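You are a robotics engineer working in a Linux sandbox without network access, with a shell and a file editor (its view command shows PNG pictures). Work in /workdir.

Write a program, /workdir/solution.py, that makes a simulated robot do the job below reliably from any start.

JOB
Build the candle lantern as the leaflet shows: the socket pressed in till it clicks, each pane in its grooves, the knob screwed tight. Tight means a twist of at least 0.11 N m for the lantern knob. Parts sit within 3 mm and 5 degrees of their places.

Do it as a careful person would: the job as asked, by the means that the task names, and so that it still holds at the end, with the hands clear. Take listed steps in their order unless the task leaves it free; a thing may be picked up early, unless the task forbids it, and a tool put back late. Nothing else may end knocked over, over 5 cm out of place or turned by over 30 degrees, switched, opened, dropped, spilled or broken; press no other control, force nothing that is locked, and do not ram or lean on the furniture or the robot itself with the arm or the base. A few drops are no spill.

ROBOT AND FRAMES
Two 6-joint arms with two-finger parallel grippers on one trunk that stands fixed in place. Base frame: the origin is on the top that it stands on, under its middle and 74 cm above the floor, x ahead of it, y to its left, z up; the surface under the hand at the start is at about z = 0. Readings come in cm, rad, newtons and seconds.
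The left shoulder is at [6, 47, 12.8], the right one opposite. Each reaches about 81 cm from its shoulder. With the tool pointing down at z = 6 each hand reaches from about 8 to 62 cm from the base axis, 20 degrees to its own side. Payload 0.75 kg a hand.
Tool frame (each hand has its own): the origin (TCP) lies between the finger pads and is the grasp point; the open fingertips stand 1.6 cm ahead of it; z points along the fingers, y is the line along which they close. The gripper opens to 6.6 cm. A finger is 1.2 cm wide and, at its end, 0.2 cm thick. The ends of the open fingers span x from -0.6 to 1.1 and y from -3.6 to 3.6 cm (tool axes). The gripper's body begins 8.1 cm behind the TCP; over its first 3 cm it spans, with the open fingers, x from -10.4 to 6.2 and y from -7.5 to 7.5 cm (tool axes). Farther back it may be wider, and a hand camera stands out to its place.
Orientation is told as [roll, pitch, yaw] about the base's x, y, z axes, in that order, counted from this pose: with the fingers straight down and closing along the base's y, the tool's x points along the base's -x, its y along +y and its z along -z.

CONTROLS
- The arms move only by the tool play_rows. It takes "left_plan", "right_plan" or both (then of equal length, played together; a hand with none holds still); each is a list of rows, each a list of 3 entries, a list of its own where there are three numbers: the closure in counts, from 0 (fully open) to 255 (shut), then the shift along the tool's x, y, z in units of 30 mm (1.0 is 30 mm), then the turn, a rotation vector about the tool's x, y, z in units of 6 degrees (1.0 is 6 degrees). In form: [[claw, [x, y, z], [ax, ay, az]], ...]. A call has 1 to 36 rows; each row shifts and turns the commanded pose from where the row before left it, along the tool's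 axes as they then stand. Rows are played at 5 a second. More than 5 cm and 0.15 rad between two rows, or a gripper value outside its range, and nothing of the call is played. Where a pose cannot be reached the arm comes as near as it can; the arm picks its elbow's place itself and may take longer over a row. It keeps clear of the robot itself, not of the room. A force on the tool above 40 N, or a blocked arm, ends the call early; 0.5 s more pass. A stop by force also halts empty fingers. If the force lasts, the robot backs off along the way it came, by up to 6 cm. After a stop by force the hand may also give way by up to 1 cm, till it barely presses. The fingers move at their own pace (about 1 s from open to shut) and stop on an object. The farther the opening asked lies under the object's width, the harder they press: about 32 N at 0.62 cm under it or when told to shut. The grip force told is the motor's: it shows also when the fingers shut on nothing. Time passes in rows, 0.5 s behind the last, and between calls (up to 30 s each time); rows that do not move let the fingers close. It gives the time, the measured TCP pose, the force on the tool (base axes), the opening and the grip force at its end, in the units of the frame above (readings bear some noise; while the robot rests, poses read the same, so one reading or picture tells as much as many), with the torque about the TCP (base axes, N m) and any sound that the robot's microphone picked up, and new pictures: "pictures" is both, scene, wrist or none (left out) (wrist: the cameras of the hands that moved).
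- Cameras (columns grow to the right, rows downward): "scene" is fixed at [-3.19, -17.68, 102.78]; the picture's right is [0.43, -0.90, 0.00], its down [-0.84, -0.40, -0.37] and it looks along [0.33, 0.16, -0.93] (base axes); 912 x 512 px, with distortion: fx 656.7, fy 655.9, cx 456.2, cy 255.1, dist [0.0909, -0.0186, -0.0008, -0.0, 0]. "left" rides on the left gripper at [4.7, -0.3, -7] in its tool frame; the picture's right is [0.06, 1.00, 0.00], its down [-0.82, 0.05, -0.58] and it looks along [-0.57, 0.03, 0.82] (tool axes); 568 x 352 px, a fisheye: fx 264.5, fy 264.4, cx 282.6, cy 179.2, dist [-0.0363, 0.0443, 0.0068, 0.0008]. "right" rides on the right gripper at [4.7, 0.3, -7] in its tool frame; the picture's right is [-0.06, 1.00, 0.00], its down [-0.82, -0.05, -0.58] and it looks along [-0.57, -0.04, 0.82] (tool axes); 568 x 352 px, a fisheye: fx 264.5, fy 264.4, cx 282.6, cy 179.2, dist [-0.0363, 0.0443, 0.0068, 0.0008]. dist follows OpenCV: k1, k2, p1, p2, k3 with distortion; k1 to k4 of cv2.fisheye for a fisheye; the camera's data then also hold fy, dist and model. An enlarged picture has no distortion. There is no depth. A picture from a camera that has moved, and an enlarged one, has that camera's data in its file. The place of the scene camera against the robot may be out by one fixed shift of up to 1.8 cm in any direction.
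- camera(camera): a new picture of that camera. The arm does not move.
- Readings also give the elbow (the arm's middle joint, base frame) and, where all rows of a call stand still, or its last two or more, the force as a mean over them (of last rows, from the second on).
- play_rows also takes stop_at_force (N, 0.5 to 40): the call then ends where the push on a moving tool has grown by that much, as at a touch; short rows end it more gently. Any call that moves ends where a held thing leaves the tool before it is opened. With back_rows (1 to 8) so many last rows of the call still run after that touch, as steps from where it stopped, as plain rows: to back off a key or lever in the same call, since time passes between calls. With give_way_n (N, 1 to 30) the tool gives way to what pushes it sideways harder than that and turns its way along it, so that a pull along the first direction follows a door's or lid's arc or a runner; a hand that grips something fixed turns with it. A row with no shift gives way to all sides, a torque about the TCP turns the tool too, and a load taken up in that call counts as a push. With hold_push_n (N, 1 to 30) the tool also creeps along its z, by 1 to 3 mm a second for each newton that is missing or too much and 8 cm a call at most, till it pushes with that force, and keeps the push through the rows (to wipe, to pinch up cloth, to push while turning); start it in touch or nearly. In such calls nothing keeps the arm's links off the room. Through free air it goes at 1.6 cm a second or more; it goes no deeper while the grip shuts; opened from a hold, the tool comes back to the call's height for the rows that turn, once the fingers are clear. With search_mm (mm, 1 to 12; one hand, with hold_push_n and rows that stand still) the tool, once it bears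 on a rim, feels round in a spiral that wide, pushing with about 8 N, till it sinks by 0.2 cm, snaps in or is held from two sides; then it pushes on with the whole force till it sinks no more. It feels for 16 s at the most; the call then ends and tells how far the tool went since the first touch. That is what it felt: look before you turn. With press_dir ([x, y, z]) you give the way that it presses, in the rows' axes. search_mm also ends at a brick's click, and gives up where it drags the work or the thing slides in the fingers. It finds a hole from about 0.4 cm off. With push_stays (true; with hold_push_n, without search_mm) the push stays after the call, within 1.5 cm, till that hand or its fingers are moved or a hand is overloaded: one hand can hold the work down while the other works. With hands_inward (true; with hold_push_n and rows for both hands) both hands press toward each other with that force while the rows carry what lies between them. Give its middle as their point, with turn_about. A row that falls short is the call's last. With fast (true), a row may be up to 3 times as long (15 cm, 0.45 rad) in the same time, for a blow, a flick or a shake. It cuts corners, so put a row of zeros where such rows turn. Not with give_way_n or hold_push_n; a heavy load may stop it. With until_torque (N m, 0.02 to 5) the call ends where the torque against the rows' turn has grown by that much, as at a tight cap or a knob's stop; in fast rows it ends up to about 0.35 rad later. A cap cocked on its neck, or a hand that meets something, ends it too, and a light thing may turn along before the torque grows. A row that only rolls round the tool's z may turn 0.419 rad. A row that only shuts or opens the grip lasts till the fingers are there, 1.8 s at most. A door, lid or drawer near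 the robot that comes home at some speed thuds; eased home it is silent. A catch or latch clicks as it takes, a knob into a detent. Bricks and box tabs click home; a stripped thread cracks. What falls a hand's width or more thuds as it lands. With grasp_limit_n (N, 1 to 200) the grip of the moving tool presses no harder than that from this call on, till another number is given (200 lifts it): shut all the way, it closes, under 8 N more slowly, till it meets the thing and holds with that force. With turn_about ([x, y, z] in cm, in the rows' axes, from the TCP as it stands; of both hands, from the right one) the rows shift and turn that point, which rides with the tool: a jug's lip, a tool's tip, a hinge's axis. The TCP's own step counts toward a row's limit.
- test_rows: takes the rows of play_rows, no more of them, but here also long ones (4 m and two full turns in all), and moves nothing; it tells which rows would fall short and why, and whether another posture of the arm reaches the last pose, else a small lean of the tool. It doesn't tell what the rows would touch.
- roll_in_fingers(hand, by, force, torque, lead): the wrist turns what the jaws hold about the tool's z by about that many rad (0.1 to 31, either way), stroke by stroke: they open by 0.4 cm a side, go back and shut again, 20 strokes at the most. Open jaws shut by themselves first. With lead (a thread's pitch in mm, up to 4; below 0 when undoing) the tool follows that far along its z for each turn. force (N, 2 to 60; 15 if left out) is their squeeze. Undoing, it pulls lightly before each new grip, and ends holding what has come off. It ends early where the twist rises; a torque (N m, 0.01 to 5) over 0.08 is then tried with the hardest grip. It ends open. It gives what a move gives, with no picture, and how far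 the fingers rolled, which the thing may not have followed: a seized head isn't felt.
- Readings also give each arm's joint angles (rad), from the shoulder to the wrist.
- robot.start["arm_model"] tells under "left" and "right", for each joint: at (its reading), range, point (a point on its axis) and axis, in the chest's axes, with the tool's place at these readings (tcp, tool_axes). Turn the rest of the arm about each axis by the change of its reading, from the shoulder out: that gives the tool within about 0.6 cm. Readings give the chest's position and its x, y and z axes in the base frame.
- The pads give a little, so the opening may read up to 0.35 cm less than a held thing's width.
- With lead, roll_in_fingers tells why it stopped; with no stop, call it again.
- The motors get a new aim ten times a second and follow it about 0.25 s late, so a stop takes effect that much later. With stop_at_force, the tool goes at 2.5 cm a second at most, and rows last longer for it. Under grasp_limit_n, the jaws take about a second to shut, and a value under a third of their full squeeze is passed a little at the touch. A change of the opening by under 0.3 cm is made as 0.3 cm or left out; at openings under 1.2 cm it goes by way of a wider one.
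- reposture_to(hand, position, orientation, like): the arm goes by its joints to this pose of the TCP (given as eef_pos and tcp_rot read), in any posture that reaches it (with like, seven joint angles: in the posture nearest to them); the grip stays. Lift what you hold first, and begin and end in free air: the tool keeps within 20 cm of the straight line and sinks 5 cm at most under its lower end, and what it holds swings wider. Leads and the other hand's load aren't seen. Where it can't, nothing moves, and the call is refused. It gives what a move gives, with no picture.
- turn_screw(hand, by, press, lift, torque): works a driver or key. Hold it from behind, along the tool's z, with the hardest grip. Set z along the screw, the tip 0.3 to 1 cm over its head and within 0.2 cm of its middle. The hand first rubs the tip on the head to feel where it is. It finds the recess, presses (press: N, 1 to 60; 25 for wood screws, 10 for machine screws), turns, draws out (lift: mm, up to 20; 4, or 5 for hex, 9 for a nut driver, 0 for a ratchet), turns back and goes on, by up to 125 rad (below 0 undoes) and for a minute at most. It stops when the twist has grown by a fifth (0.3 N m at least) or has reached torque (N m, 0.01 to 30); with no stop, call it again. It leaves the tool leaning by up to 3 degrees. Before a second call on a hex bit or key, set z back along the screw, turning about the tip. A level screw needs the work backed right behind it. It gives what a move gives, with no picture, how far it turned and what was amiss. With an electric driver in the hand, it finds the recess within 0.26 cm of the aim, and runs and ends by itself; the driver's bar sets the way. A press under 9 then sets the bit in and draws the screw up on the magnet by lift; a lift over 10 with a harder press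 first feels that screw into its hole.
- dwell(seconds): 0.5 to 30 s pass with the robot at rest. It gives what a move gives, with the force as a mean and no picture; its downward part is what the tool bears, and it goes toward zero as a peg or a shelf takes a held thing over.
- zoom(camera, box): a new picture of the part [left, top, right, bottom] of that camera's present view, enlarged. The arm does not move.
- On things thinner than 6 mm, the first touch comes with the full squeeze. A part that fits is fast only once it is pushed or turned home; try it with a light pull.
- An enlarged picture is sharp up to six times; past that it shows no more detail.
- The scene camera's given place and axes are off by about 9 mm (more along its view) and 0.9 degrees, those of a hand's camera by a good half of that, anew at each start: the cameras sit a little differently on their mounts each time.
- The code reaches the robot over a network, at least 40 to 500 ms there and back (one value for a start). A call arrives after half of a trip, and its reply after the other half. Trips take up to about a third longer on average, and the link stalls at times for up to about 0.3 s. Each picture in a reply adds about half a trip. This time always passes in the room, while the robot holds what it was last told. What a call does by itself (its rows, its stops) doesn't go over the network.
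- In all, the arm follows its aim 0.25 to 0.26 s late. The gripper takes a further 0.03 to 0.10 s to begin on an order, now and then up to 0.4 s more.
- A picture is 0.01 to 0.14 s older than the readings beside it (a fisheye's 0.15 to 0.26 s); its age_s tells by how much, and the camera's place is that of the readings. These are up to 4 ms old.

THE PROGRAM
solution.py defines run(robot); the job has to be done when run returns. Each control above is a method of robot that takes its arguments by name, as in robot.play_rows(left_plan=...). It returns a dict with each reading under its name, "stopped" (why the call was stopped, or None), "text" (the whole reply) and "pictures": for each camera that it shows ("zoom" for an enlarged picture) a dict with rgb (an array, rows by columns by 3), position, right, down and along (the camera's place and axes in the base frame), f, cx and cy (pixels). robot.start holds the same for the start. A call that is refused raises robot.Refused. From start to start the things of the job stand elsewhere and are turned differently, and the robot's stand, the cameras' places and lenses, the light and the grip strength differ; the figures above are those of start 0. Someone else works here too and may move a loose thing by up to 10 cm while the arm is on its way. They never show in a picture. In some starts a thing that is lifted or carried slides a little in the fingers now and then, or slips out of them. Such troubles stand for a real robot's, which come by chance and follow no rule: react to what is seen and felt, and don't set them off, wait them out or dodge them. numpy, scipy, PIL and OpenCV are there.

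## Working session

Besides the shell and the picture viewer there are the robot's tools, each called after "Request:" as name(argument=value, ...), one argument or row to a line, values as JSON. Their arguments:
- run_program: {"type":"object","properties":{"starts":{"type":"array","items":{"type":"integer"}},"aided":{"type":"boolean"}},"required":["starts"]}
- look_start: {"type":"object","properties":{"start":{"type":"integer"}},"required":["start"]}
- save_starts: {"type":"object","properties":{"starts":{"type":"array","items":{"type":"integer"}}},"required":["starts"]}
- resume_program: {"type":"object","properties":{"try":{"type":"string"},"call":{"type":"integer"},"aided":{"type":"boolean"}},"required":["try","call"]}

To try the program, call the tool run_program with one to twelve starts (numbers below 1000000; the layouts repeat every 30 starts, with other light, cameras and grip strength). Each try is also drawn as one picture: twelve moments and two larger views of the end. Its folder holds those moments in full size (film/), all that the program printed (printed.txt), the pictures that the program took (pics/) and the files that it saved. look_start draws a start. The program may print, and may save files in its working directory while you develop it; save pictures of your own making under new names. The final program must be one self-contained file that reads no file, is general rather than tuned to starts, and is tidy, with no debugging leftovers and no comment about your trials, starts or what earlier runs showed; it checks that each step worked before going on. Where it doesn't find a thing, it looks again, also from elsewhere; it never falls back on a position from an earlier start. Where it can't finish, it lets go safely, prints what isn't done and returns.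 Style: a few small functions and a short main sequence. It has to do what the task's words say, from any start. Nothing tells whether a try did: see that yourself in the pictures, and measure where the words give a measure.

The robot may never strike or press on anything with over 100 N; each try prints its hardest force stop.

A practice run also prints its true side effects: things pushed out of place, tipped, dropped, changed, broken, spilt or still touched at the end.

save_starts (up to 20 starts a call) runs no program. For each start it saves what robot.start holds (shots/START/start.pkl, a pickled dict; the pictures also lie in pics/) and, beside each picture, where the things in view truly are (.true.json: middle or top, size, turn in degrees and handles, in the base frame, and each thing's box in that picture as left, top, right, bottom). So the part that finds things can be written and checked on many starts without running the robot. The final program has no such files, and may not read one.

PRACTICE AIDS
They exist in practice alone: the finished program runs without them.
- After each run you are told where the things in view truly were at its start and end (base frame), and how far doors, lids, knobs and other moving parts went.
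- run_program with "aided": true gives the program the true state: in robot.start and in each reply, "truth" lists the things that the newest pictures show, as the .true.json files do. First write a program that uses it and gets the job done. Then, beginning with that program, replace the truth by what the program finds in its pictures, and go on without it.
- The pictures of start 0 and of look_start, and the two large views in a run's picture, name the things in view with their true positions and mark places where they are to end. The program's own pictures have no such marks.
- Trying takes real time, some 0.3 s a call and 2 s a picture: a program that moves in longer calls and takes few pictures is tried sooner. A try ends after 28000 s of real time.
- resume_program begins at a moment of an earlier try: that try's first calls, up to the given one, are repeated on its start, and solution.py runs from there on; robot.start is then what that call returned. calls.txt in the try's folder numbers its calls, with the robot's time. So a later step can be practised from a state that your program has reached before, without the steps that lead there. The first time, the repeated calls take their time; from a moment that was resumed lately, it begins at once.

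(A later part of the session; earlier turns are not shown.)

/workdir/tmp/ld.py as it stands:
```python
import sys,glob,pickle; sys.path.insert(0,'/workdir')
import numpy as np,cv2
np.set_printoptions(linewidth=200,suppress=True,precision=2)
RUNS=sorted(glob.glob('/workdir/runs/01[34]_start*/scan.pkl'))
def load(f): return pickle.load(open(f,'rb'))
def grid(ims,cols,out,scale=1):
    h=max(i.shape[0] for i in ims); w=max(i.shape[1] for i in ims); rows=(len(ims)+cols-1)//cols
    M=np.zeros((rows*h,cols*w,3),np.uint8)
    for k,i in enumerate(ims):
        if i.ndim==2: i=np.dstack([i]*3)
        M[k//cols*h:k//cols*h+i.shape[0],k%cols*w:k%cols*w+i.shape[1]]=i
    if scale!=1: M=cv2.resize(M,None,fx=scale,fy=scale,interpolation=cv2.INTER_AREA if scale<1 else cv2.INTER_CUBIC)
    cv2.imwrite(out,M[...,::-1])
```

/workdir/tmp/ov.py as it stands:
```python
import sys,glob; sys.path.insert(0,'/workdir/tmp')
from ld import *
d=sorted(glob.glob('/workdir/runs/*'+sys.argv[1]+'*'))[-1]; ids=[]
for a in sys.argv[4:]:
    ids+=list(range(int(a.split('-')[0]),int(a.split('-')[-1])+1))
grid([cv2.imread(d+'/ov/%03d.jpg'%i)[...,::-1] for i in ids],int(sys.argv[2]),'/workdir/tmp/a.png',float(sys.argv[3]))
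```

```bash
cd /workdir && awk '/SAVED pane 4/,/SAVED crown/' runs/040_start72/log.txt | sed 's/  */ /g' | cut -c1-140 | grep -v -E "lean|SAVED"; echo; awk '/PICK crown left/,/SAVED roof/' runs/040_start77/log.txt | sed 's/  */ /g' | cut -c1-140 | grep -v -E "SAVED" | tail -n +7
```

```text
319 604 PICK pane 4 left [33.63 15.56 0.5 ]
322 612 fit#68 measure pane 4 p [33.16 14.85 0.49] d [-0.48 -0.71 -0.01] [-1.66 0.34 -1.07] match 0.71 seen 1.00 f 697
322 612 fit#69 measure pane 4 p [33.16 14.85 0.49] d [ 0. -0. -0.01] [-1.67 0.31 -1.06] match 0.75 seen 1.00 f 697
324 616 land left n 1 miss 0.079 dz -0.11
325 618 push left miss [-0.01 -0.08 0.07] F [0.2, 0.7, 2.7]
326 619 grip left 0.21 33.4 [32.93 15.05 8.07]
329 626 fit#70 inspect pane 4 p [-0.48 0. 0.58] d [-0.48 0. 0.58] [-0.19 7.7 -0.42] match 0.87 seen 0.66 f 468
330 626 fit#71 sight p [ 6.72 19.22 0.4 ] d [-0.48 -0.5 0.11] [ 0.47 -0. 1.79] match 0.59 seen 0.95 f 423
331 630 land left n 1 miss 0.059 dz 0.10
332 630 fit#72 sight p [ 6.77 19.13 0.23] d [ 0.05 0.07 -0.12] [-0.32 -0.13 -0. ] match 0.51 seen 0.87 f 472
338 642 land left n 6 miss 0.063 dz 0.03
338 642 free 0.7
339 644 sink dz 0.04 F [-0.3, -0.7, 1.9] turn [ 1.63 -1.64 4.56] tq [ 0. -0.03 0.02]
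340 645 push left miss [ 0.03 -0.02 0.12] F [-0.3, 0.9, 1.0]
341 646 push left miss [ 0.04 -0.06 0.07] F [-0.8, 0.0, 1.0]
342 648 push left miss [ 0.03 -0.07 0.06] F [0.7, -0.3, 1.1]
343 650 push left miss [ 0.06 -0.06 0.11] F [-0.1, 0.3, 1.7]
344 651 push left miss [ 0.15 -0.02 0.28] F [0.4, 2.2, 8.4]
344 651 MISSED 1.08 off 0.17
345 654 push left miss [ 0.05 -0.07 0.26] F [0.2, -0.9, -2.6]
345 654 TROUBLE pane 4 Trouble('the pane 4 does not go in') left [ 3.51 16.68 20.58] 0.18
346 656 push left miss [0.01 0.04 0.27] F [-0.1, -1.0, -1.9]
348 657 fit#73 inspect pane 4 p [ 0. 0. -0.01] d [ 0. 0. -0.01] [0.04 0.35 0.09] match 0.86 seen 0.66 f 471
349 657 fit#74 sight p [ 6.79 19.41 0.21] d [ 0.09 0.16 -0.03] [ 0.46 -0.04 -0.02] match 0.62 seen 1.00 f 422
350 661 land left n 1 miss 0.182 dz -0.08
351 661 fit#75 sight p [ 6.7 19.13 0.12] d [-0.08 -0.1 -0.04] [-0.15 -0.05 0.06] match 0.55 seen 0.93 f 472
354 668 land left n 3 miss 0.020 dz 0.03
354 668 free 1.9
355 669 sink dz 0.07 F [0.4, -0.1, 1.0] turn [0.33 0.42 2.41] tq [ 0.04 0.05 -0.02]
356 671 push left miss [ 0.04 0.01 -0.06] F [0.1, -0.2, 0.5]
357 672 push left miss [-0.08 0.02 0.02] F [1.1, -0.2, 0.6]
358 674 push left miss [-0.01 -0.07 0.05] F [-0.5, -0.2, 2.4]
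359 675 push left miss [-0.02 -0.09 0.1 ] F [0.3, 0.7, 1.2]
360 677 push left miss [-0.01 -0.05 0.07] F [0.2, -0.6, 2.1]
361 678 push left miss [-0. -0.04 0.14] F [0.4, -0.1, 6.1]
361 678 DEPTH -0.01 off 0.08

369 720 grip left 2.89 32.8 [23.45 -0.79 2.1 ]
372 729 fit#75 inspect crown p [0.02 0. 0.04] d [0.02 0. 0.04] [ 0.47 -0.48 -0.03] match 0.75 seen 0.64 f 132
373 729 fit#76 sight p [12.88 17.43 0.38] d [-0.14 -0.16 0.07] [-0.41 0.03 -0.06] match 0.59 seen 0.53 f 345
373 729 lean left [2.23 1.54 0.54]
375 734 fit#77 sight p [12.94 17.55 0.31] d [ 0.05 0.01 -0.06] [-0.05 -0.05 0.06] match 0.66 seen 0.31 f 341
375 734 lean left [2.27 1.6 0.66]
377 738 land left n 2 miss 0.054 dz 0.14
377 738 free 1.4
378 740 sink dz -0.05 F [-0.5, -0.3, 3.0] turn [-5.5 3.43 -1.61] tq [ 0.21 -0.06 0.04]
379 741 push left miss [ 0.02 -0.18 0.33] F [0.1, 1.0, 11.6]
379 741 DEPTH -0.17 off 0.21
382 744 fit#78 lies_flat crown p [13.01 17.66 10.42] d [ 0.08 0.1 -0.09] [0.04 0.07 0.16] match 0.80 seen 0.90 f 394
382 744 FLAT crown True
```

```bash
cd /workdir && python tmp/ov.py 040_start72 4 0.62 69 70 71 72 64 65 66 67; cp tmp/a.png tmp/b.png; python tmp/ov.py 040_start77 4 0.62 75 76 77 78 84 85 86 87
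```

```text
(no output)
```

View /workdir/tmp/b.png

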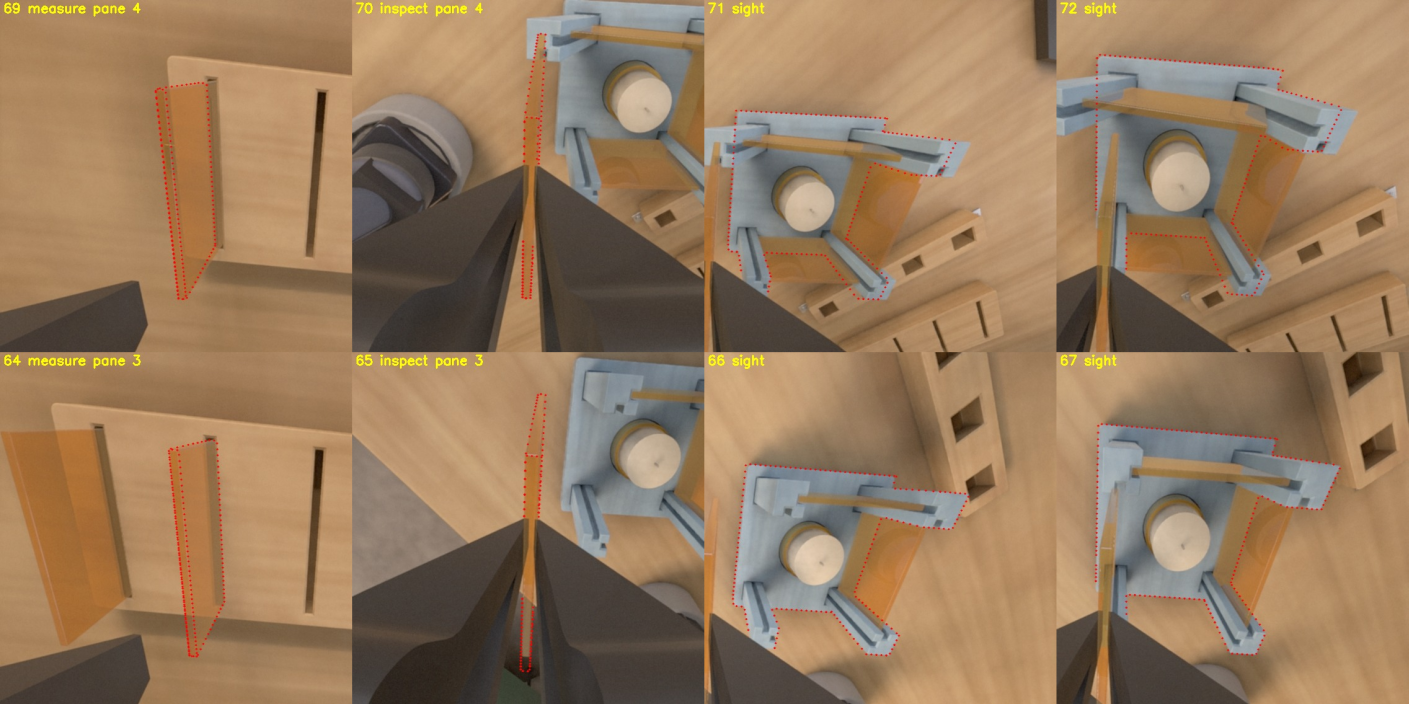

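View /workdir/tmp/a.png

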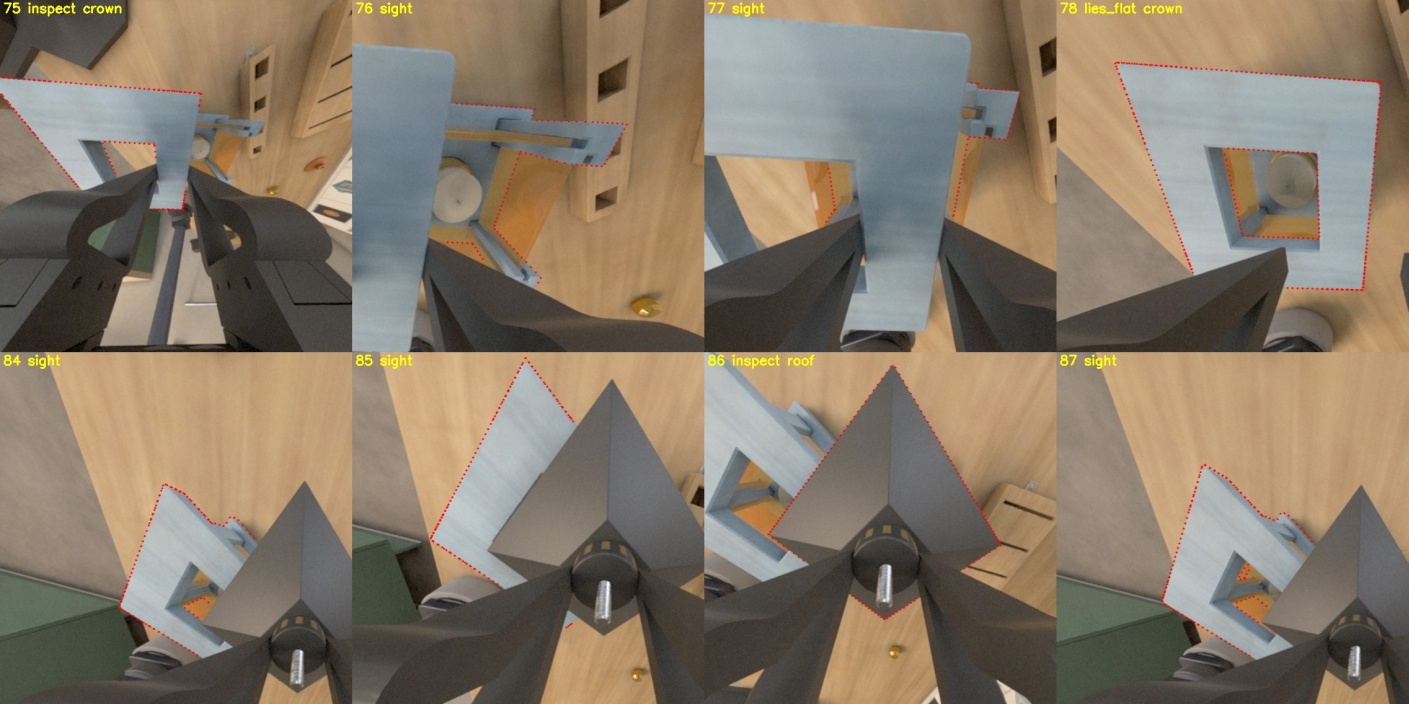

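```bash
cd /workdir && for s in 74 77; do awk '/PICK crown left/,0' runs/040_start$s/log.txt | sed 's/  */ /g' | grep -E "sight|lies_flat|sink|DEPTH|MISSED|TEXT|find_l" | sed -E 's/ seen.*//; s/turn \[.*//; s/TEXT roll_in_fingers//; s/left joints.*\]//' | cut -c1-125; echo; done; awk '/SAVED pane 3/,/SAVED pane 4/' runs/040_start72/log.txt | sed 's/  */ /g' | cut -c1-130 | grep -v -E "lean|SAVED" | tail -n +7
```

```text
375 705 fit#79 sight p [12.02 17.82 0.25] d [0.06 0.25 0.34] [ 1.78 -0.51 0.54] match 0.66
377 710 fit#80 sight p [11.81 17.45 0.37] d [-0.1 0.09 -0.03] [-0.1 0.11 -0.55] match 0.44
379 712 fit#81 find_lantern p [15.44 15.8 0.39] d [ 3.53 -1.55 -0.01] [ 0.1 -0.03 28.8 ] match 0.54
381 718 fit#82 find_lantern p [11.22 16.91 0.45] d [-0.69 -0.44 0.05] [ 0.07 0.4 -1.48] match 0.71
385 726 fit#84 sight p [11.84 17.31 0.22] d [0.62 0.4 0.22] [0.64 0.05 1.18] match 0.72
387 730 fit#85 sight p [11.81 17.31 0.17] d [-0.05 0.16 -0.09] [-0.15 0.12 -0.46] match 0.56
391 738 sink dz 0.14 F [0.2, -1.1, 2.8] 
392 740 DEPTH -0.34 off 0.14
395 743 fit#86 lies_flat crown p [11.65 17.11 10.27] d [-0.19 -0.23 -0.1 ] [ 2.72 -1.69 -0.15] match 0.88
424 803 fit#92 sight p [12.19 17.64 0.09] d [ 0.35 0.3 -0.08] [ 2.15 -2.4 0.63] match 0.61
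426 805 fit#93 sight p [11.56 17.13 0.32] d [ 0.12 0.27 -0.21] [ 0.05 -0.07 -0.2 ] match 0.76
431 816 sink dz 0.09 F [0.1, -0.9, 3.3] 
432 817 DEPTH -0.11 off 0.14
435 820 fit#94 lies_flat roof p [11.12 17.02 11.6 ] d [-0.42 -0.14 -0.08] [ 2.7 0.46 -0.87] match 1.00
464 878 fit#100 sight p [11.03 17.57 0.03] d [-0.5 0.41 -0.29] [ 2.61 0.62 -0.87] match 0.99
466 882 fit#101 sight p [11.5 16.74 0.13] d [0.22 0.22 0.09] [ 0.03 -0.12 0.25] match 0.99
469 888 sink dz -0.04 F [0.0, -0.9, 2.2] 
471 891 DEPTH -0.06 off 0.13
502 954 fit#107 sight p [11.21 16.59 0.03] d [-0.25 -0.13 -0.1 ] [ 0.39 0.07 -0.18] match 1.00
504 958 fit#108 sight p [11.48 16.57 0.17] d [0.24 0.14 0.14] [-0. -0.15 0.27] match 0.99
509 968 sink dz 0.54 F [-1.0, -1.0, 14.1] 
510 969 DEPTH -0.04 off 0.09
511 1033  fingers rolled: 18.5 | strokes: 7
512 1095  fingers rolled: 15.708 | strokes: 6
513 1133  fingers rolled: 4.922 | strokes: 4 | stopped: the twist at the wrist rose to the torque asked for
514 1148  fingers rolled: 0.681 | strokes: 2 | stopped: the twist at the wrist rose to the torque asked for

373 729 fit#76 sight p [12.88 17.43 0.38] d [-0.14 -0.16 0.07] [-0.41 0.03 -0.06] match 0.59
375 734 fit#77 sight p [12.94 17.55 0.31] d [ 0.05 0.01 -0.06] [-0.05 -0.05 0.06] match 0.66
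378 740 sink dz -0.05 F [-0.5, -0.3, 3.0] 
379 741 DEPTH -0.17 off 0.21
382 744 fit#78 lies_flat crown p [13.01 17.66 10.42] d [ 0.08 0.1 -0.09] [0.04 0.07 0.16] match 0.80
414 810 fit#84 sight p [13.12 17.79 0.15] d [ 0.19 0.23 -0.16] [ 0.81 0.41 -0.51] match 0.64
416 814 fit#85 sight p [13.18 17.48 0.17] d [-0.07 -0.05 0.05] [ 0.01 -0.06 0.16] match 0.95
424 831 sink dz 0.59 F [-2.5, -0.4, 15.8] 
424 831 MISSED 0.49 off 0.18
429 835 fit#87 sight p [13.24 17.49 0.05] d [ 0.08 0.02 -0.12] [-0.46 -0.01 0.06] match 0.49
431 840 fit#88 find_lantern p [13.06 17.39 0.11] d [-0.1 -0.08 -0.06] [-0.05 -0.03 0.52] match 0.88
433 846 fit#89 find_lantern p [13.31 17.59 0.18] d [0.15 0.12 0.01] [-0.02 0. 0.19] match 0.98
437 850 fit#91 sight p [13.24 17.41 0.13] d [0.18 0.02 0.13] [-0.36 -0.09 -0.55] match 0.62
439 854 fit#92 sight p [13.18 17.54 0.17] d [-0.03 0.02 0.04] [-0. -0.01 0.15] match 0.92
450 876 sink dz 0.12 F [-0.9, -0.3, 4.6] 
451 878 DEPTH 0.02 off 0.19
454 880 fit#93 lies_flat roof p [13.26 17.49 11.55] d [ 0.09 -0.05 0.03] [-0.55 0.23 0.06] match 0.98
488 951 fit#99 sight p [13.19 17.27 0.19] d [ 0.02 -0.28 0.02] [-0.66 0.01 0.04] match 1.00
490 955 fit#100 sight p [13.19 17.58 0.19] d [-0. 0.05 -0.01] [-0.02 0.06 0.01] match 0.98
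495 965 sink dz -0.01 F [0.2, 0.8, 0.3] 
497 968 DEPTH -0.04 off 0.14
526 1026 fit#106 sight p [13.16 17.44 0.27] d [-0.06 -0.15 0.07] [-0.5 0.22 0.05] match 0.98
528 1030 fit#107 sight p [13.24 17.67 0.2 ] d [-0. 0.04 -0.08] [ 0.05 -0.05 0.09] match 0.99
533 1040 sink dz 0.47 F [-1.2, -0.2, 12.5] 
534 1041 DEPTH -0.10 off 0.20
535 1105  fingers rolled: 18.326 | strokes: 7
536 1166  fingers rolled: 12.566 | strokes: 5
537 1221  fingers rolled: 8.587 | strokes: 5 | stopped: the twist at the wrist rose to the torque asked for
538 1243  fingers rolled: 0.89 | strokes: 2 | stopped: the twist at the wrist rose to the torque asked for

306 584 fit#65 inspect pane 3 p [-0.12 0.03 -0.23] d [-0.12 0.03 -0.23] [-0.02 2.84 -0.21] match 0.73 seen 0.67 f 472
307 584 fit#66 sight p [ 7.3 19.66 0.32] d [-0.03 0.04 0.15] [-0.79 -0.27 0.07] match 0.78 seen 0.96 f 434
308 589 land left n 1 miss 0.223 dz 0.26
309 589 fit#67 sight p [ 7.19 19.77 0.27] d [-0.01 -0.17 0.06] [ 0.08 0.08 -0.05] match 0.76 seen 0.87 f 464
310 591 land left n 1 miss 0.045 dz 0.10
310 591 free 9.9
311 592 sink dz 0.04 F [0.8, 2.2, 8.7] turn [-4.52 1.01 0.67] tq [-0.04 -0.02 0.03]
312 594 push left miss [ 0.17 0.04 -0.02] F [1.7, 1.5, 8.1]
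313 595 push left miss [ 0.17 0.07 -0.04] F [1.8, 0.7, 6.3]
314 597 push left miss [ 0.23 0.12 -0.04] F [1.8, 2.3, 10.6]
315 599 push left miss [ 0.15 0.1 -0.06] F [1.5, 0.8, 5.8]
316 600 push left miss [ 0.1 0.06 -0.05] F [1.1, -1.0, 6.0]
317 602 push left miss [ 0.02 -0.01 -0.02] F [0.5, -0.6, 6.1]
317 602 DEPTH -0.17 off 0.11
```

```bash
cd /workdir && ls && wc -l lantern.py && sed -n 1,330p lantern.py
```

```text
__pycache__
core.py
dev.py
devrun.py
lantern.py
pics
runs
shots
solution.py
start0
tmp
vis.py
1016 lantern.py
"""Builds the candle lantern. Lengths are in cm; poses are 4x4 matrices in the base frame."""
from collections import namedtuple
from functools import cached_property

import cv2
import numpy as np
from scipy.spatial.transform import Rotation

QUARTER = np.pi / 2
DOWN = np.diag([-1.0, 1.0, -1.0])


class Trouble(Exception):
    """A step did not work out."""


# ---------------------------------------------------------------- geometry

def frame(p=(0, 0, 0), R=np.eye(3)):
    T = np.eye(4)
    T[:3, :3], T[:3, 3] = R, p
    return T


def rot(v):
    return cv2.Rodrigues(np.array(v, float))[0]


def rotvec(T):
    return Rotation.from_matrix(T[:3, :3]).as_rotvec()


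def spin(yaw, p=(0, 0, 0)):
    return frame(p, rot([0, 0, yaw]))


def tool(p, yaw=0.0, lean=0.0):
    return frame(p, rot([0, 0, yaw]) @ rot([0, lean, 0]) @ DOWN)


def inv(T):
    return frame(-T[:3, :3].T @ T[:3, 3], T[:3, :3].T)


def apply(T, P):
    return np.asarray(P, float) @ T[:3, :3].T + T[:3, 3]


def place(T, pieces):
    return [apply(T, piece) for piece in pieces]


def raised(T, dz):
    return frame((0, 0, dz)) @ T


def nudged(T, step):
    return frame(T[:3, 3] + step[:3], rot(step[3:]) @ T[:3, :3])


def offset(T, start):
    return np.r_[T[:3, 3] - start[:3, 3], rotvec(T @ inv(start))]


def heading(T):
    return np.arctan2(-T[0, 1], T[1, 1])


def upright(T):
    return spin(heading(T), T[:3, 3])


def norm(v):
    return np.linalg.norm(v, axis=-1)


def wrap(angle):
    return (angle + np.pi) % (2 * np.pi) - np.pi


# ---------------------------------------------------------------- the kit

def block(hx, hy, z0, z1, x=0.0, y=0.0):
    return np.array([[x + a * hx, y + b * hy, z] for a in (-1, 1) for b in (-1, 1) for z in (z0, z1)])


def turned(*profile):
    a = np.arange(48) * np.pi / 24
    return np.vstack([np.c_[r * np.cos(a), r * np.sin(a), np.full(48, z)] for r, z in profile])


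def fingers(gap, up=0.0):
    """Both fingers in the tool frame, from that far above their tips."""
    one = np.array([[x, gap / 2 + y, 1.6 - s] for s in (up, 6.8)
                    for x in (-0.24 - 0.338 * s, 0.74 + 0.22 * s) for y in (0.089 * s, 0.22 + 0.393 * s)])
    return [one, one * [1, -1, 1]]


# A tone weighs log(red, green, blue) so that the part is brighter than what lies behind it.
BLUE, BRASS, RED, PALE, DARK = (-1, 0, 1), (0, 1, -1), (2, -2, 0), (-1.5, 0, 1.5), (0, -1, 0)
# A colour is a range of log(red / green), log(blue / green) and log(green), less those of the table.
LIGHT_BLUE = (-0.6, 0.3, -0.9), (-0.27, 0.7, 0.9)
WOOD = (-0.09, -0.14, -0.9), (0.09, 0.14, 0.6)
HOLE = (-9, -9, -9), (9, 9, -0.85)
ROW = (np.arange(4) - 1.5) * 4.6

# pieces: convex hulls or four-cornered faces, from the middle of the foot; sides: turns that look alike; grasp: where the TCP goes
Part = namedtuple("Part", "pieces tone colour sides grasp width", defaults=(1, None, 0))
PARTS = {
    "base": Part([block(5.6, 5.6, 0, 2.2)], BLUE, LIGHT_BLUE, 4, (0.25, 3.83, 3.0), 3.55),
    "socket": Part([turned((2.1, 0), (2.1, 2.6))], BRASS, ((-0.1, -2, -2), (0.5, -0.42, 1)), 24, (0.25, 0, 3.05), 4.2),
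    "candle": Part([turned((1.8, 0), (1.8, 5))], PALE, ((-0.27, 0.1, -0.2), (-0.07, 0.36, 1)), 24, (0.25, 0, 4.7), 3.6),
    "post": Part([block(0.8, 0.8, 0, 10)], BLUE, LIGHT_BLUE, 1, (0.25, 0, 9.7), 1.6),
    "pane": Part([block(3.55, 0.15, 0, 7.8), block(3.55, 0.15, 0, 7.8)[1::2]], RED, None, 2, (-0.25, 0, 7.6), 0.3),
    "crown": Part([block(5.6, 1.465, 0, 1.8, y=s) for s in (-4.135, 4.135)]
                  + [block(1.465, 5.6, 0, 1.8, x=s) for s in (-4.135, 4.135)], BLUE, LIGHT_BLUE, 4, (0.25, 4.135, 2.0), 2.93),
    "roof": Part([np.vstack([block(5.2, 5.2, 0.6, 0.8), block(1.6, 1.6, 2.5, 2.6)]), turned((1.6, 2.6), (1.6, 4.45))],
                 DARK, ((-0.33, 0.15, -2), (-0.1, 0.45, -0.45)), 4, (0.25, 0, 4.6), 3.2),
    "cowl": Part([turned((2.5, 0), (2.5, 0.1), (0.8, 0.9)), turned((0.8, 0.9), (0.8, 1.6))],
                 RED, ((0.13, -0.6, -1.6), (0.6, 0.05, 0.8)), 24, (0.25, 0, 2.45), 1.6),
    "knob": Part([turned((0.8, 0), (0.8, 0.7)), turned((1.27, 0.7), (1.27, 1.8), (0.75, 2.3))],
                 BRASS, ((0, -1.3, -1), (0.24, -0.2, 1)), 24, (0, 0, 2.3), 2.6),
    "posts": Part([block(0.8, 0.8, 2, 10.5, y=y) for y in ROW], BLUE, LIGHT_BLUE),
    "panes": Part([block(3.55, 0.15, 2, 8.3, y=y) for y in ROW], RED, ((0.12, -1, -1), (0.6, -0.1, 0.4))),
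}
PARTS.update({f"{kind} {k + 1}": PARTS[kind] for kind in ("post", "pane") for k in range(4)})
LOOSE = ("base", "socket", "candle", "crown", "roof", "cowl", "knob")
RACKS = {"posts": block(1.6, 9.2, 0, 2), "panes": block(4.8, 9.2, 0, 2)}

# The leaflet's steps: the part, its seat from the foot of the base, and how far above that it first meets the lantern.
STEPS = ([("socket", frame((0, 0, 1.1)), 1.1), ("candle", frame((0, 0, 1.25)), 2.45)]
         + [(f"post {k + 1}", spin(k * QUARTER) @ frame((4, -4, 1.0)), 1.2) for k in range(4)]
         + [(f"pane {k + 1}", spin(k * QUARTER) @ frame((0, -4, 2.2)), 8.8) for k in range(4)]
         + [("crown", frame((0, 0, 10.2)), 0.8), ("roof", frame((0, 0, 11.35)), 0.6),
            ("cowl", frame((0, 0, 16.0)), 2.1), ("knob", frame((0, 0, 18.0)), 0.15)])


# ---------------------------------------------------------------- seeing

def sample(image, u, outside=0.0):
    grid = np.ascontiguousarray(u, np.float32).reshape(len(u), -1, 2)
    values = cv2.remap(image, grid, None, cv2.INTER_LINEAR, borderValue=[outside] * 4)
    return values.reshape(u.shape[:-1] + image.shape[2:])


def within(colours, colour):
    return np.all((colours > colour[0]) & (colours < colour[1]), axis=-1)


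class View:
    """A picture, the pose of its camera and the pieces that hide a part of it."""

    def __init__(self, picture, camera, hidden=()):
        self.picture, self.camera, self.hidden = picture, camera, list(hidden)
        self.log = np.log(picture["rgb"].astype(np.float32) + 6)

    def pixels(self, P):
        x, y, z = apply(inv(self.camera), P).T
        lens = self.picture
        if lens.get("model") == "fisheye":
            r = np.hypot(x, y) + 1e-9
            angle = np.minimum(np.arctan2(r, z), 1.5)
            scale = angle * np.polyval(np.r_[lens["dist"][::-1], 1], angle ** 2) / r
        else:
            scale = 1 / np.maximum(z, 0.5)
        return np.c_[lens["f"] * x * scale + lens["cx"], lens.get("fy", lens["f"]) * y * scale + lens["cy"]]

    def contour(self, piece):
        """Points along the silhouette of a convex piece, with their pixels and outward normals."""
        hull = cv2.convexHull(self.pixels(piece).astype(np.float32), returnPoints=False).ravel()
        ring = piece[np.r_[hull, hull[0]]]
        along = np.r_[0, np.cumsum(np.minimum(norm(np.diff(self.pixels(ring), axis=0)), 600))]
        s = np.linspace(0, along[-1], max(24, int(along[-1] / 4)), endpoint=False) + 0.5
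        P, ahead = (np.column_stack([np.interp(s + d, along, c) for c in ring.T]) for d in (0, 0.01))
        u = self.pixels(P)
        tangent = self.pixels(ahead) - u
        return P, u, np.c_[tangent[:, 1], -tangent[:, 0]] / (norm(tangent)[:, None] + 1e-12)

    def mask(self, pieces, grow=0):
        mask = np.zeros(self.log.shape[:2], np.uint8)
        for piece in pieces:
            cv2.fillPoly(mask, [np.round(self.contour(piece)[1] * 8).astype(np.int32)], 1, shift=3)
        return cv2.dilate(mask, np.ones((2 * grow + 1,) * 2, np.uint8))

    def outline(self, pieces, blocked):
        """The silhouette of several pieces together with the rims of their faces, and the share of it that is in sight."""
        contours = [self.contour(piece) for piece in pieces]
        P, u, n = (np.vstack(c) for c in zip(*contours))
        face = np.repeat([len(piece) == 4 for piece in pieces], [len(contour[0]) for contour in contours])
        outer = face | (sample(self.mask(pieces), u + 2.5 * n) == 0)
        keep = outer & (sample(blocked, u, 1) == 0)
        return P[keep], u[keep], n[keep], keep.sum() / max(outer.sum(), 1)

    @cached_property
    def chroma(self):
        return cv2.GaussianBlur(self.log @ np.float32([[1, 0, 0], [-1, -1, 1], [0, 1, 0]]), (0, 0), 0.7)

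    @cached_property
    def wood(self):
        bare = within(self.chroma, ((0.2, -0.57, 3.8), (0.4, -0.31, 6)))
        return np.median(self.chroma[bare], axis=0) if bare.any() else np.float32([0.3, -0.44, 4.8])

    def shows(self, colour):
        return within(self.chroma - self.wood, colour)

    def on_plane(self, image, grid):
        u = self.pixels(grid.reshape(-1, 3)).reshape(*grid.shape[:2], 2)
        return sample(np.uint8(image) & (1 - self.mask(self.hidden, 2)), u)


def search(view, shade, blocked, pieces, T, reach, turns):
    """The shift over the table and the turn at which an outline meets the most edges."""
    step = np.clip(norm(np.diff(view.pixels(T[:3, 3] + np.eye(3)[:2] * reach / 17), axis=0))[0], 1, 20)
    slope = np.dstack(np.gradient(cv2.GaussianBlur(shade, (0, 0), step / 1.5))[::-1]) * (1 - blocked[..., None]) * (1 + step)
    shifts = np.mgrid[-reach:reach:25j, -reach:reach:25j, 0:1].reshape(3, -1).T
    most, best = 0, T
    for G in (T @ spin(turn) for turn in turns):
        P, _, n, _ = view.outline(place(G, pieces), blocked * 0)
        if len(P) >= 10:
            few = slice(None, None, len(P) // 80 + 1)
            u = view.pixels((P[few, None] + shifts).reshape(-1, 3)).reshape(-1, len(shifts), 2)
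            votes = np.clip(-(sample(slope, u) * n[few, None]).sum(2), -0.1, 0.2).mean(0)
            if votes.max() > most:
                most, best = votes.max(), frame(shifts[votes.argmax()]) @ G
    return best


def edges(shade, u, n, span):
    """The steepest fall of the shade along each normal, and whether it is a clear one."""
    s = np.arange(-span - 2, span + 3)
    profile = sample(shade, u[:, None] + s[:, None] * n[:, None])
    fall = (profile[:, :-2] - profile[:, 2:]) / 2
    i, k = (fall * np.exp(-(s[1:-1] / span) ** 2 / 2))[:, 1:-1].argmax(1) + 1, np.arange(len(u))
    a, b, c = fall[k, i - 1], fall[k, i], fall[k, i + 1]
    distance = s[i + 1] + np.clip((a - c) / np.minimum(a - 2 * b + c, -1e-6) / 2, -1, 1)
    return u + distance[:, None] * n, (b > 0.03) & (b >= a) & (b >= c)


def fit(view, pieces, tone, T, spread, reach=0, turns=(0,), hidden=()):
    """Lays the outline of a model on the picture. Gives its pose and the shares of it that match and are in sight."""
    shade = view.log @ np.float32(tone)
    if tone == BRASS:
        shade = np.minimum(shade, 0.45 - view.wood[1])
    shade = cv2.GaussianBlur(shade, (0, 0), 1.0)
    blocked = view.mask(view.hidden + list(hidden), 4)
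    blocked[:3] = blocked[-3:] = blocked[:, :3] = blocked[:, -3:] = 1
    if reach:
        T = search(view, shade, blocked, pieces, T, reach, turns)
    start, prior = T, 1 / np.array(spread) ** 2
    for span in (14, 8, 5, 3, 3):
        P, u, n, seen = view.outline(place(T, pieces), blocked)
        if len(P) < 10:
            return T, 0.0, 0.0
        edge, clear = edges(shade, u, n, span)
        P, even = apply(inv(T), P), 60 / np.maximum((n @ n.T > 0.75).sum(1), 8)
        weight = even if len(pieces[-1]) == 4 else 1  # a thin plate is placed by its short ends

        def miss(T):
            return ((view.pixels(apply(T, P)) - edge) * n).sum(1)
        for _ in range(4):
            r = miss(T)
            J = np.array([(miss(nudged(T, e * 1e-4)) - r) / 1e-4 for e in np.eye(6)]).T
            w = clear * weight / (1 + (4 * r / span) ** 2) / (span / 3) ** 2
            T = nudged(T, -np.linalg.solve(J.T @ (J * w[:, None]) + np.diag(prior), J.T @ (w * r) + prior * offset(T, start)))
    slack = max(1.2, 0.035 * view.picture["f"] / norm(apply(T, P.mean(0)) - view.camera[:3, 3]))
    return T, np.average(clear & (abs(miss(T)) < slack), weights=even), seen


def best_fit(view, pieces, tone, guesses, spread, **options):
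    """The fit that matches best, of those from several guesses. The first guess is favoured."""
    fits = [fit(view, pieces, tone, guesses[0], spread, **options)]
    if fits[0][1] < 0.9:
        fits += [fit(view, pieces, tone, T, spread, **options) for T in guesses[1:]]
    return max(fits, key=lambda f: f[1] - min(norm(offset(f[0], guesses[0]) * [0.15, 0.15, 0.25, 1, 1, 1]), 0.15))


def likeness(view, name, T):
    """How well the colours inside, around and at the middle of an outline suit the part."""
    part, free = PARTS[name], view.mask(view.hidden, 3) == 0
    pieces, own, wood = place(T, part.pieces), view.shows(part.colour), view.shows(WOOD)

    def share(of, region):
        return of[region & free].mean() if (region & free).any() else 0.5
    score = share(own, view.mask(pieces) > 0) * share(wood, view.mask(pieces, 7) > view.mask(pieces, 3))
    if name in ("base", "crown"):
        score *= share(wood if name == "crown" else ~wood, view.mask(place(T, [block(1, 1, 1, 1.1)])) > 0)
    if name == "knob":
        score *= np.exp(-25 * share(view.shows(HOLE), view.mask(place(T, [turned((0.7, 1), (0.7, 2))])) > 0))
    return score


def sightings(view, name):
    """Scores and poses of the patches in a view that could be the part."""
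    part, corners = PARTS[name], np.vstack(PARTS[name].pieces)
    grid = np.mgrid[-36:36:0.25, -36:36:0.25, 0:1][..., 0].transpose(1, 2, 0) + np.r_[view.camera[:2, 3], corners[:, 2].mean()]
    shown, size = np.float32(view.on_plane(view.shows(part.colour), grid)), np.int32(4 * np.ptp(corners, axis=0)[1::-1])
    fill = cv2.GaussianBlur(3 * cv2.blur(shown, size) - 3 * cv2.blur(shown, size + 12), (0, 0), 1.5)
    peaks = (fill > 0.2) & (fill == cv2.dilate(fill, np.ones((13, 13))))
    found = []
    for middle in grid[peaks][np.argsort(-fill[peaks])[:5]]:
        T, match, seen = fit(view, part.pieces, part.tone, frame(middle * [1, 1, 0]),
                             [2, 2, 0.7, 0.04, 0.04, 0.1], 3, np.arange(12 if part.sides == 4 else 1) * QUARTER / 12)
        if seen > 0.5:
            found.append((match * seen ** 0.5 * likeness(view, name, T) * np.exp(-(T[2, 3] / 2.5) ** 2), T))
    return found


# ---------------------------------------------------------------- an arm

JOINTS = [0, 1, 3, 4, 5, 6]
WRIST = (0, 0, -20)
FRICTION = np.array([1.5, 12, 8, 3, 4, 3.5]) / 1000


class Arm:
    """Moves one arm along joint paths, making up for its friction and for the lean of its wrist."""

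    def __init__(self, robot, name, obstacles):
        self.robot, self.name, self.side, self.obstacles = robot, name, 1 if name == "left" else -1, obstacles
        model, chest = robot.start["arm_model"][name], np.array(robot.start["chest position"])
        self.axes = np.array(model["axis"])[JOINTS]
        self.axes /= norm(self.axes)[:, None]
        self.points = np.array(model["point"])[JOINTS] + chest
        self.q0, self.limits = np.array(model["at"])[JOINTS], np.array(model["range"])[JOINTS]
        self.T0 = frame(model["tcp"] + chest, Rotation.from_matrix(np.array(model["tool_axes"]).T).as_matrix())
        self.shoulder, self.lens = self.points[1], robot.start["pictures"][name]
        self.claw, self.way, self.load, self.heard = 0, np.zeros(6), [], ""
        self.lean, self.baseline, self.mark = np.zeros(3), 10.0, None
        self.read(robot.start)
        self.aim = self.q
```

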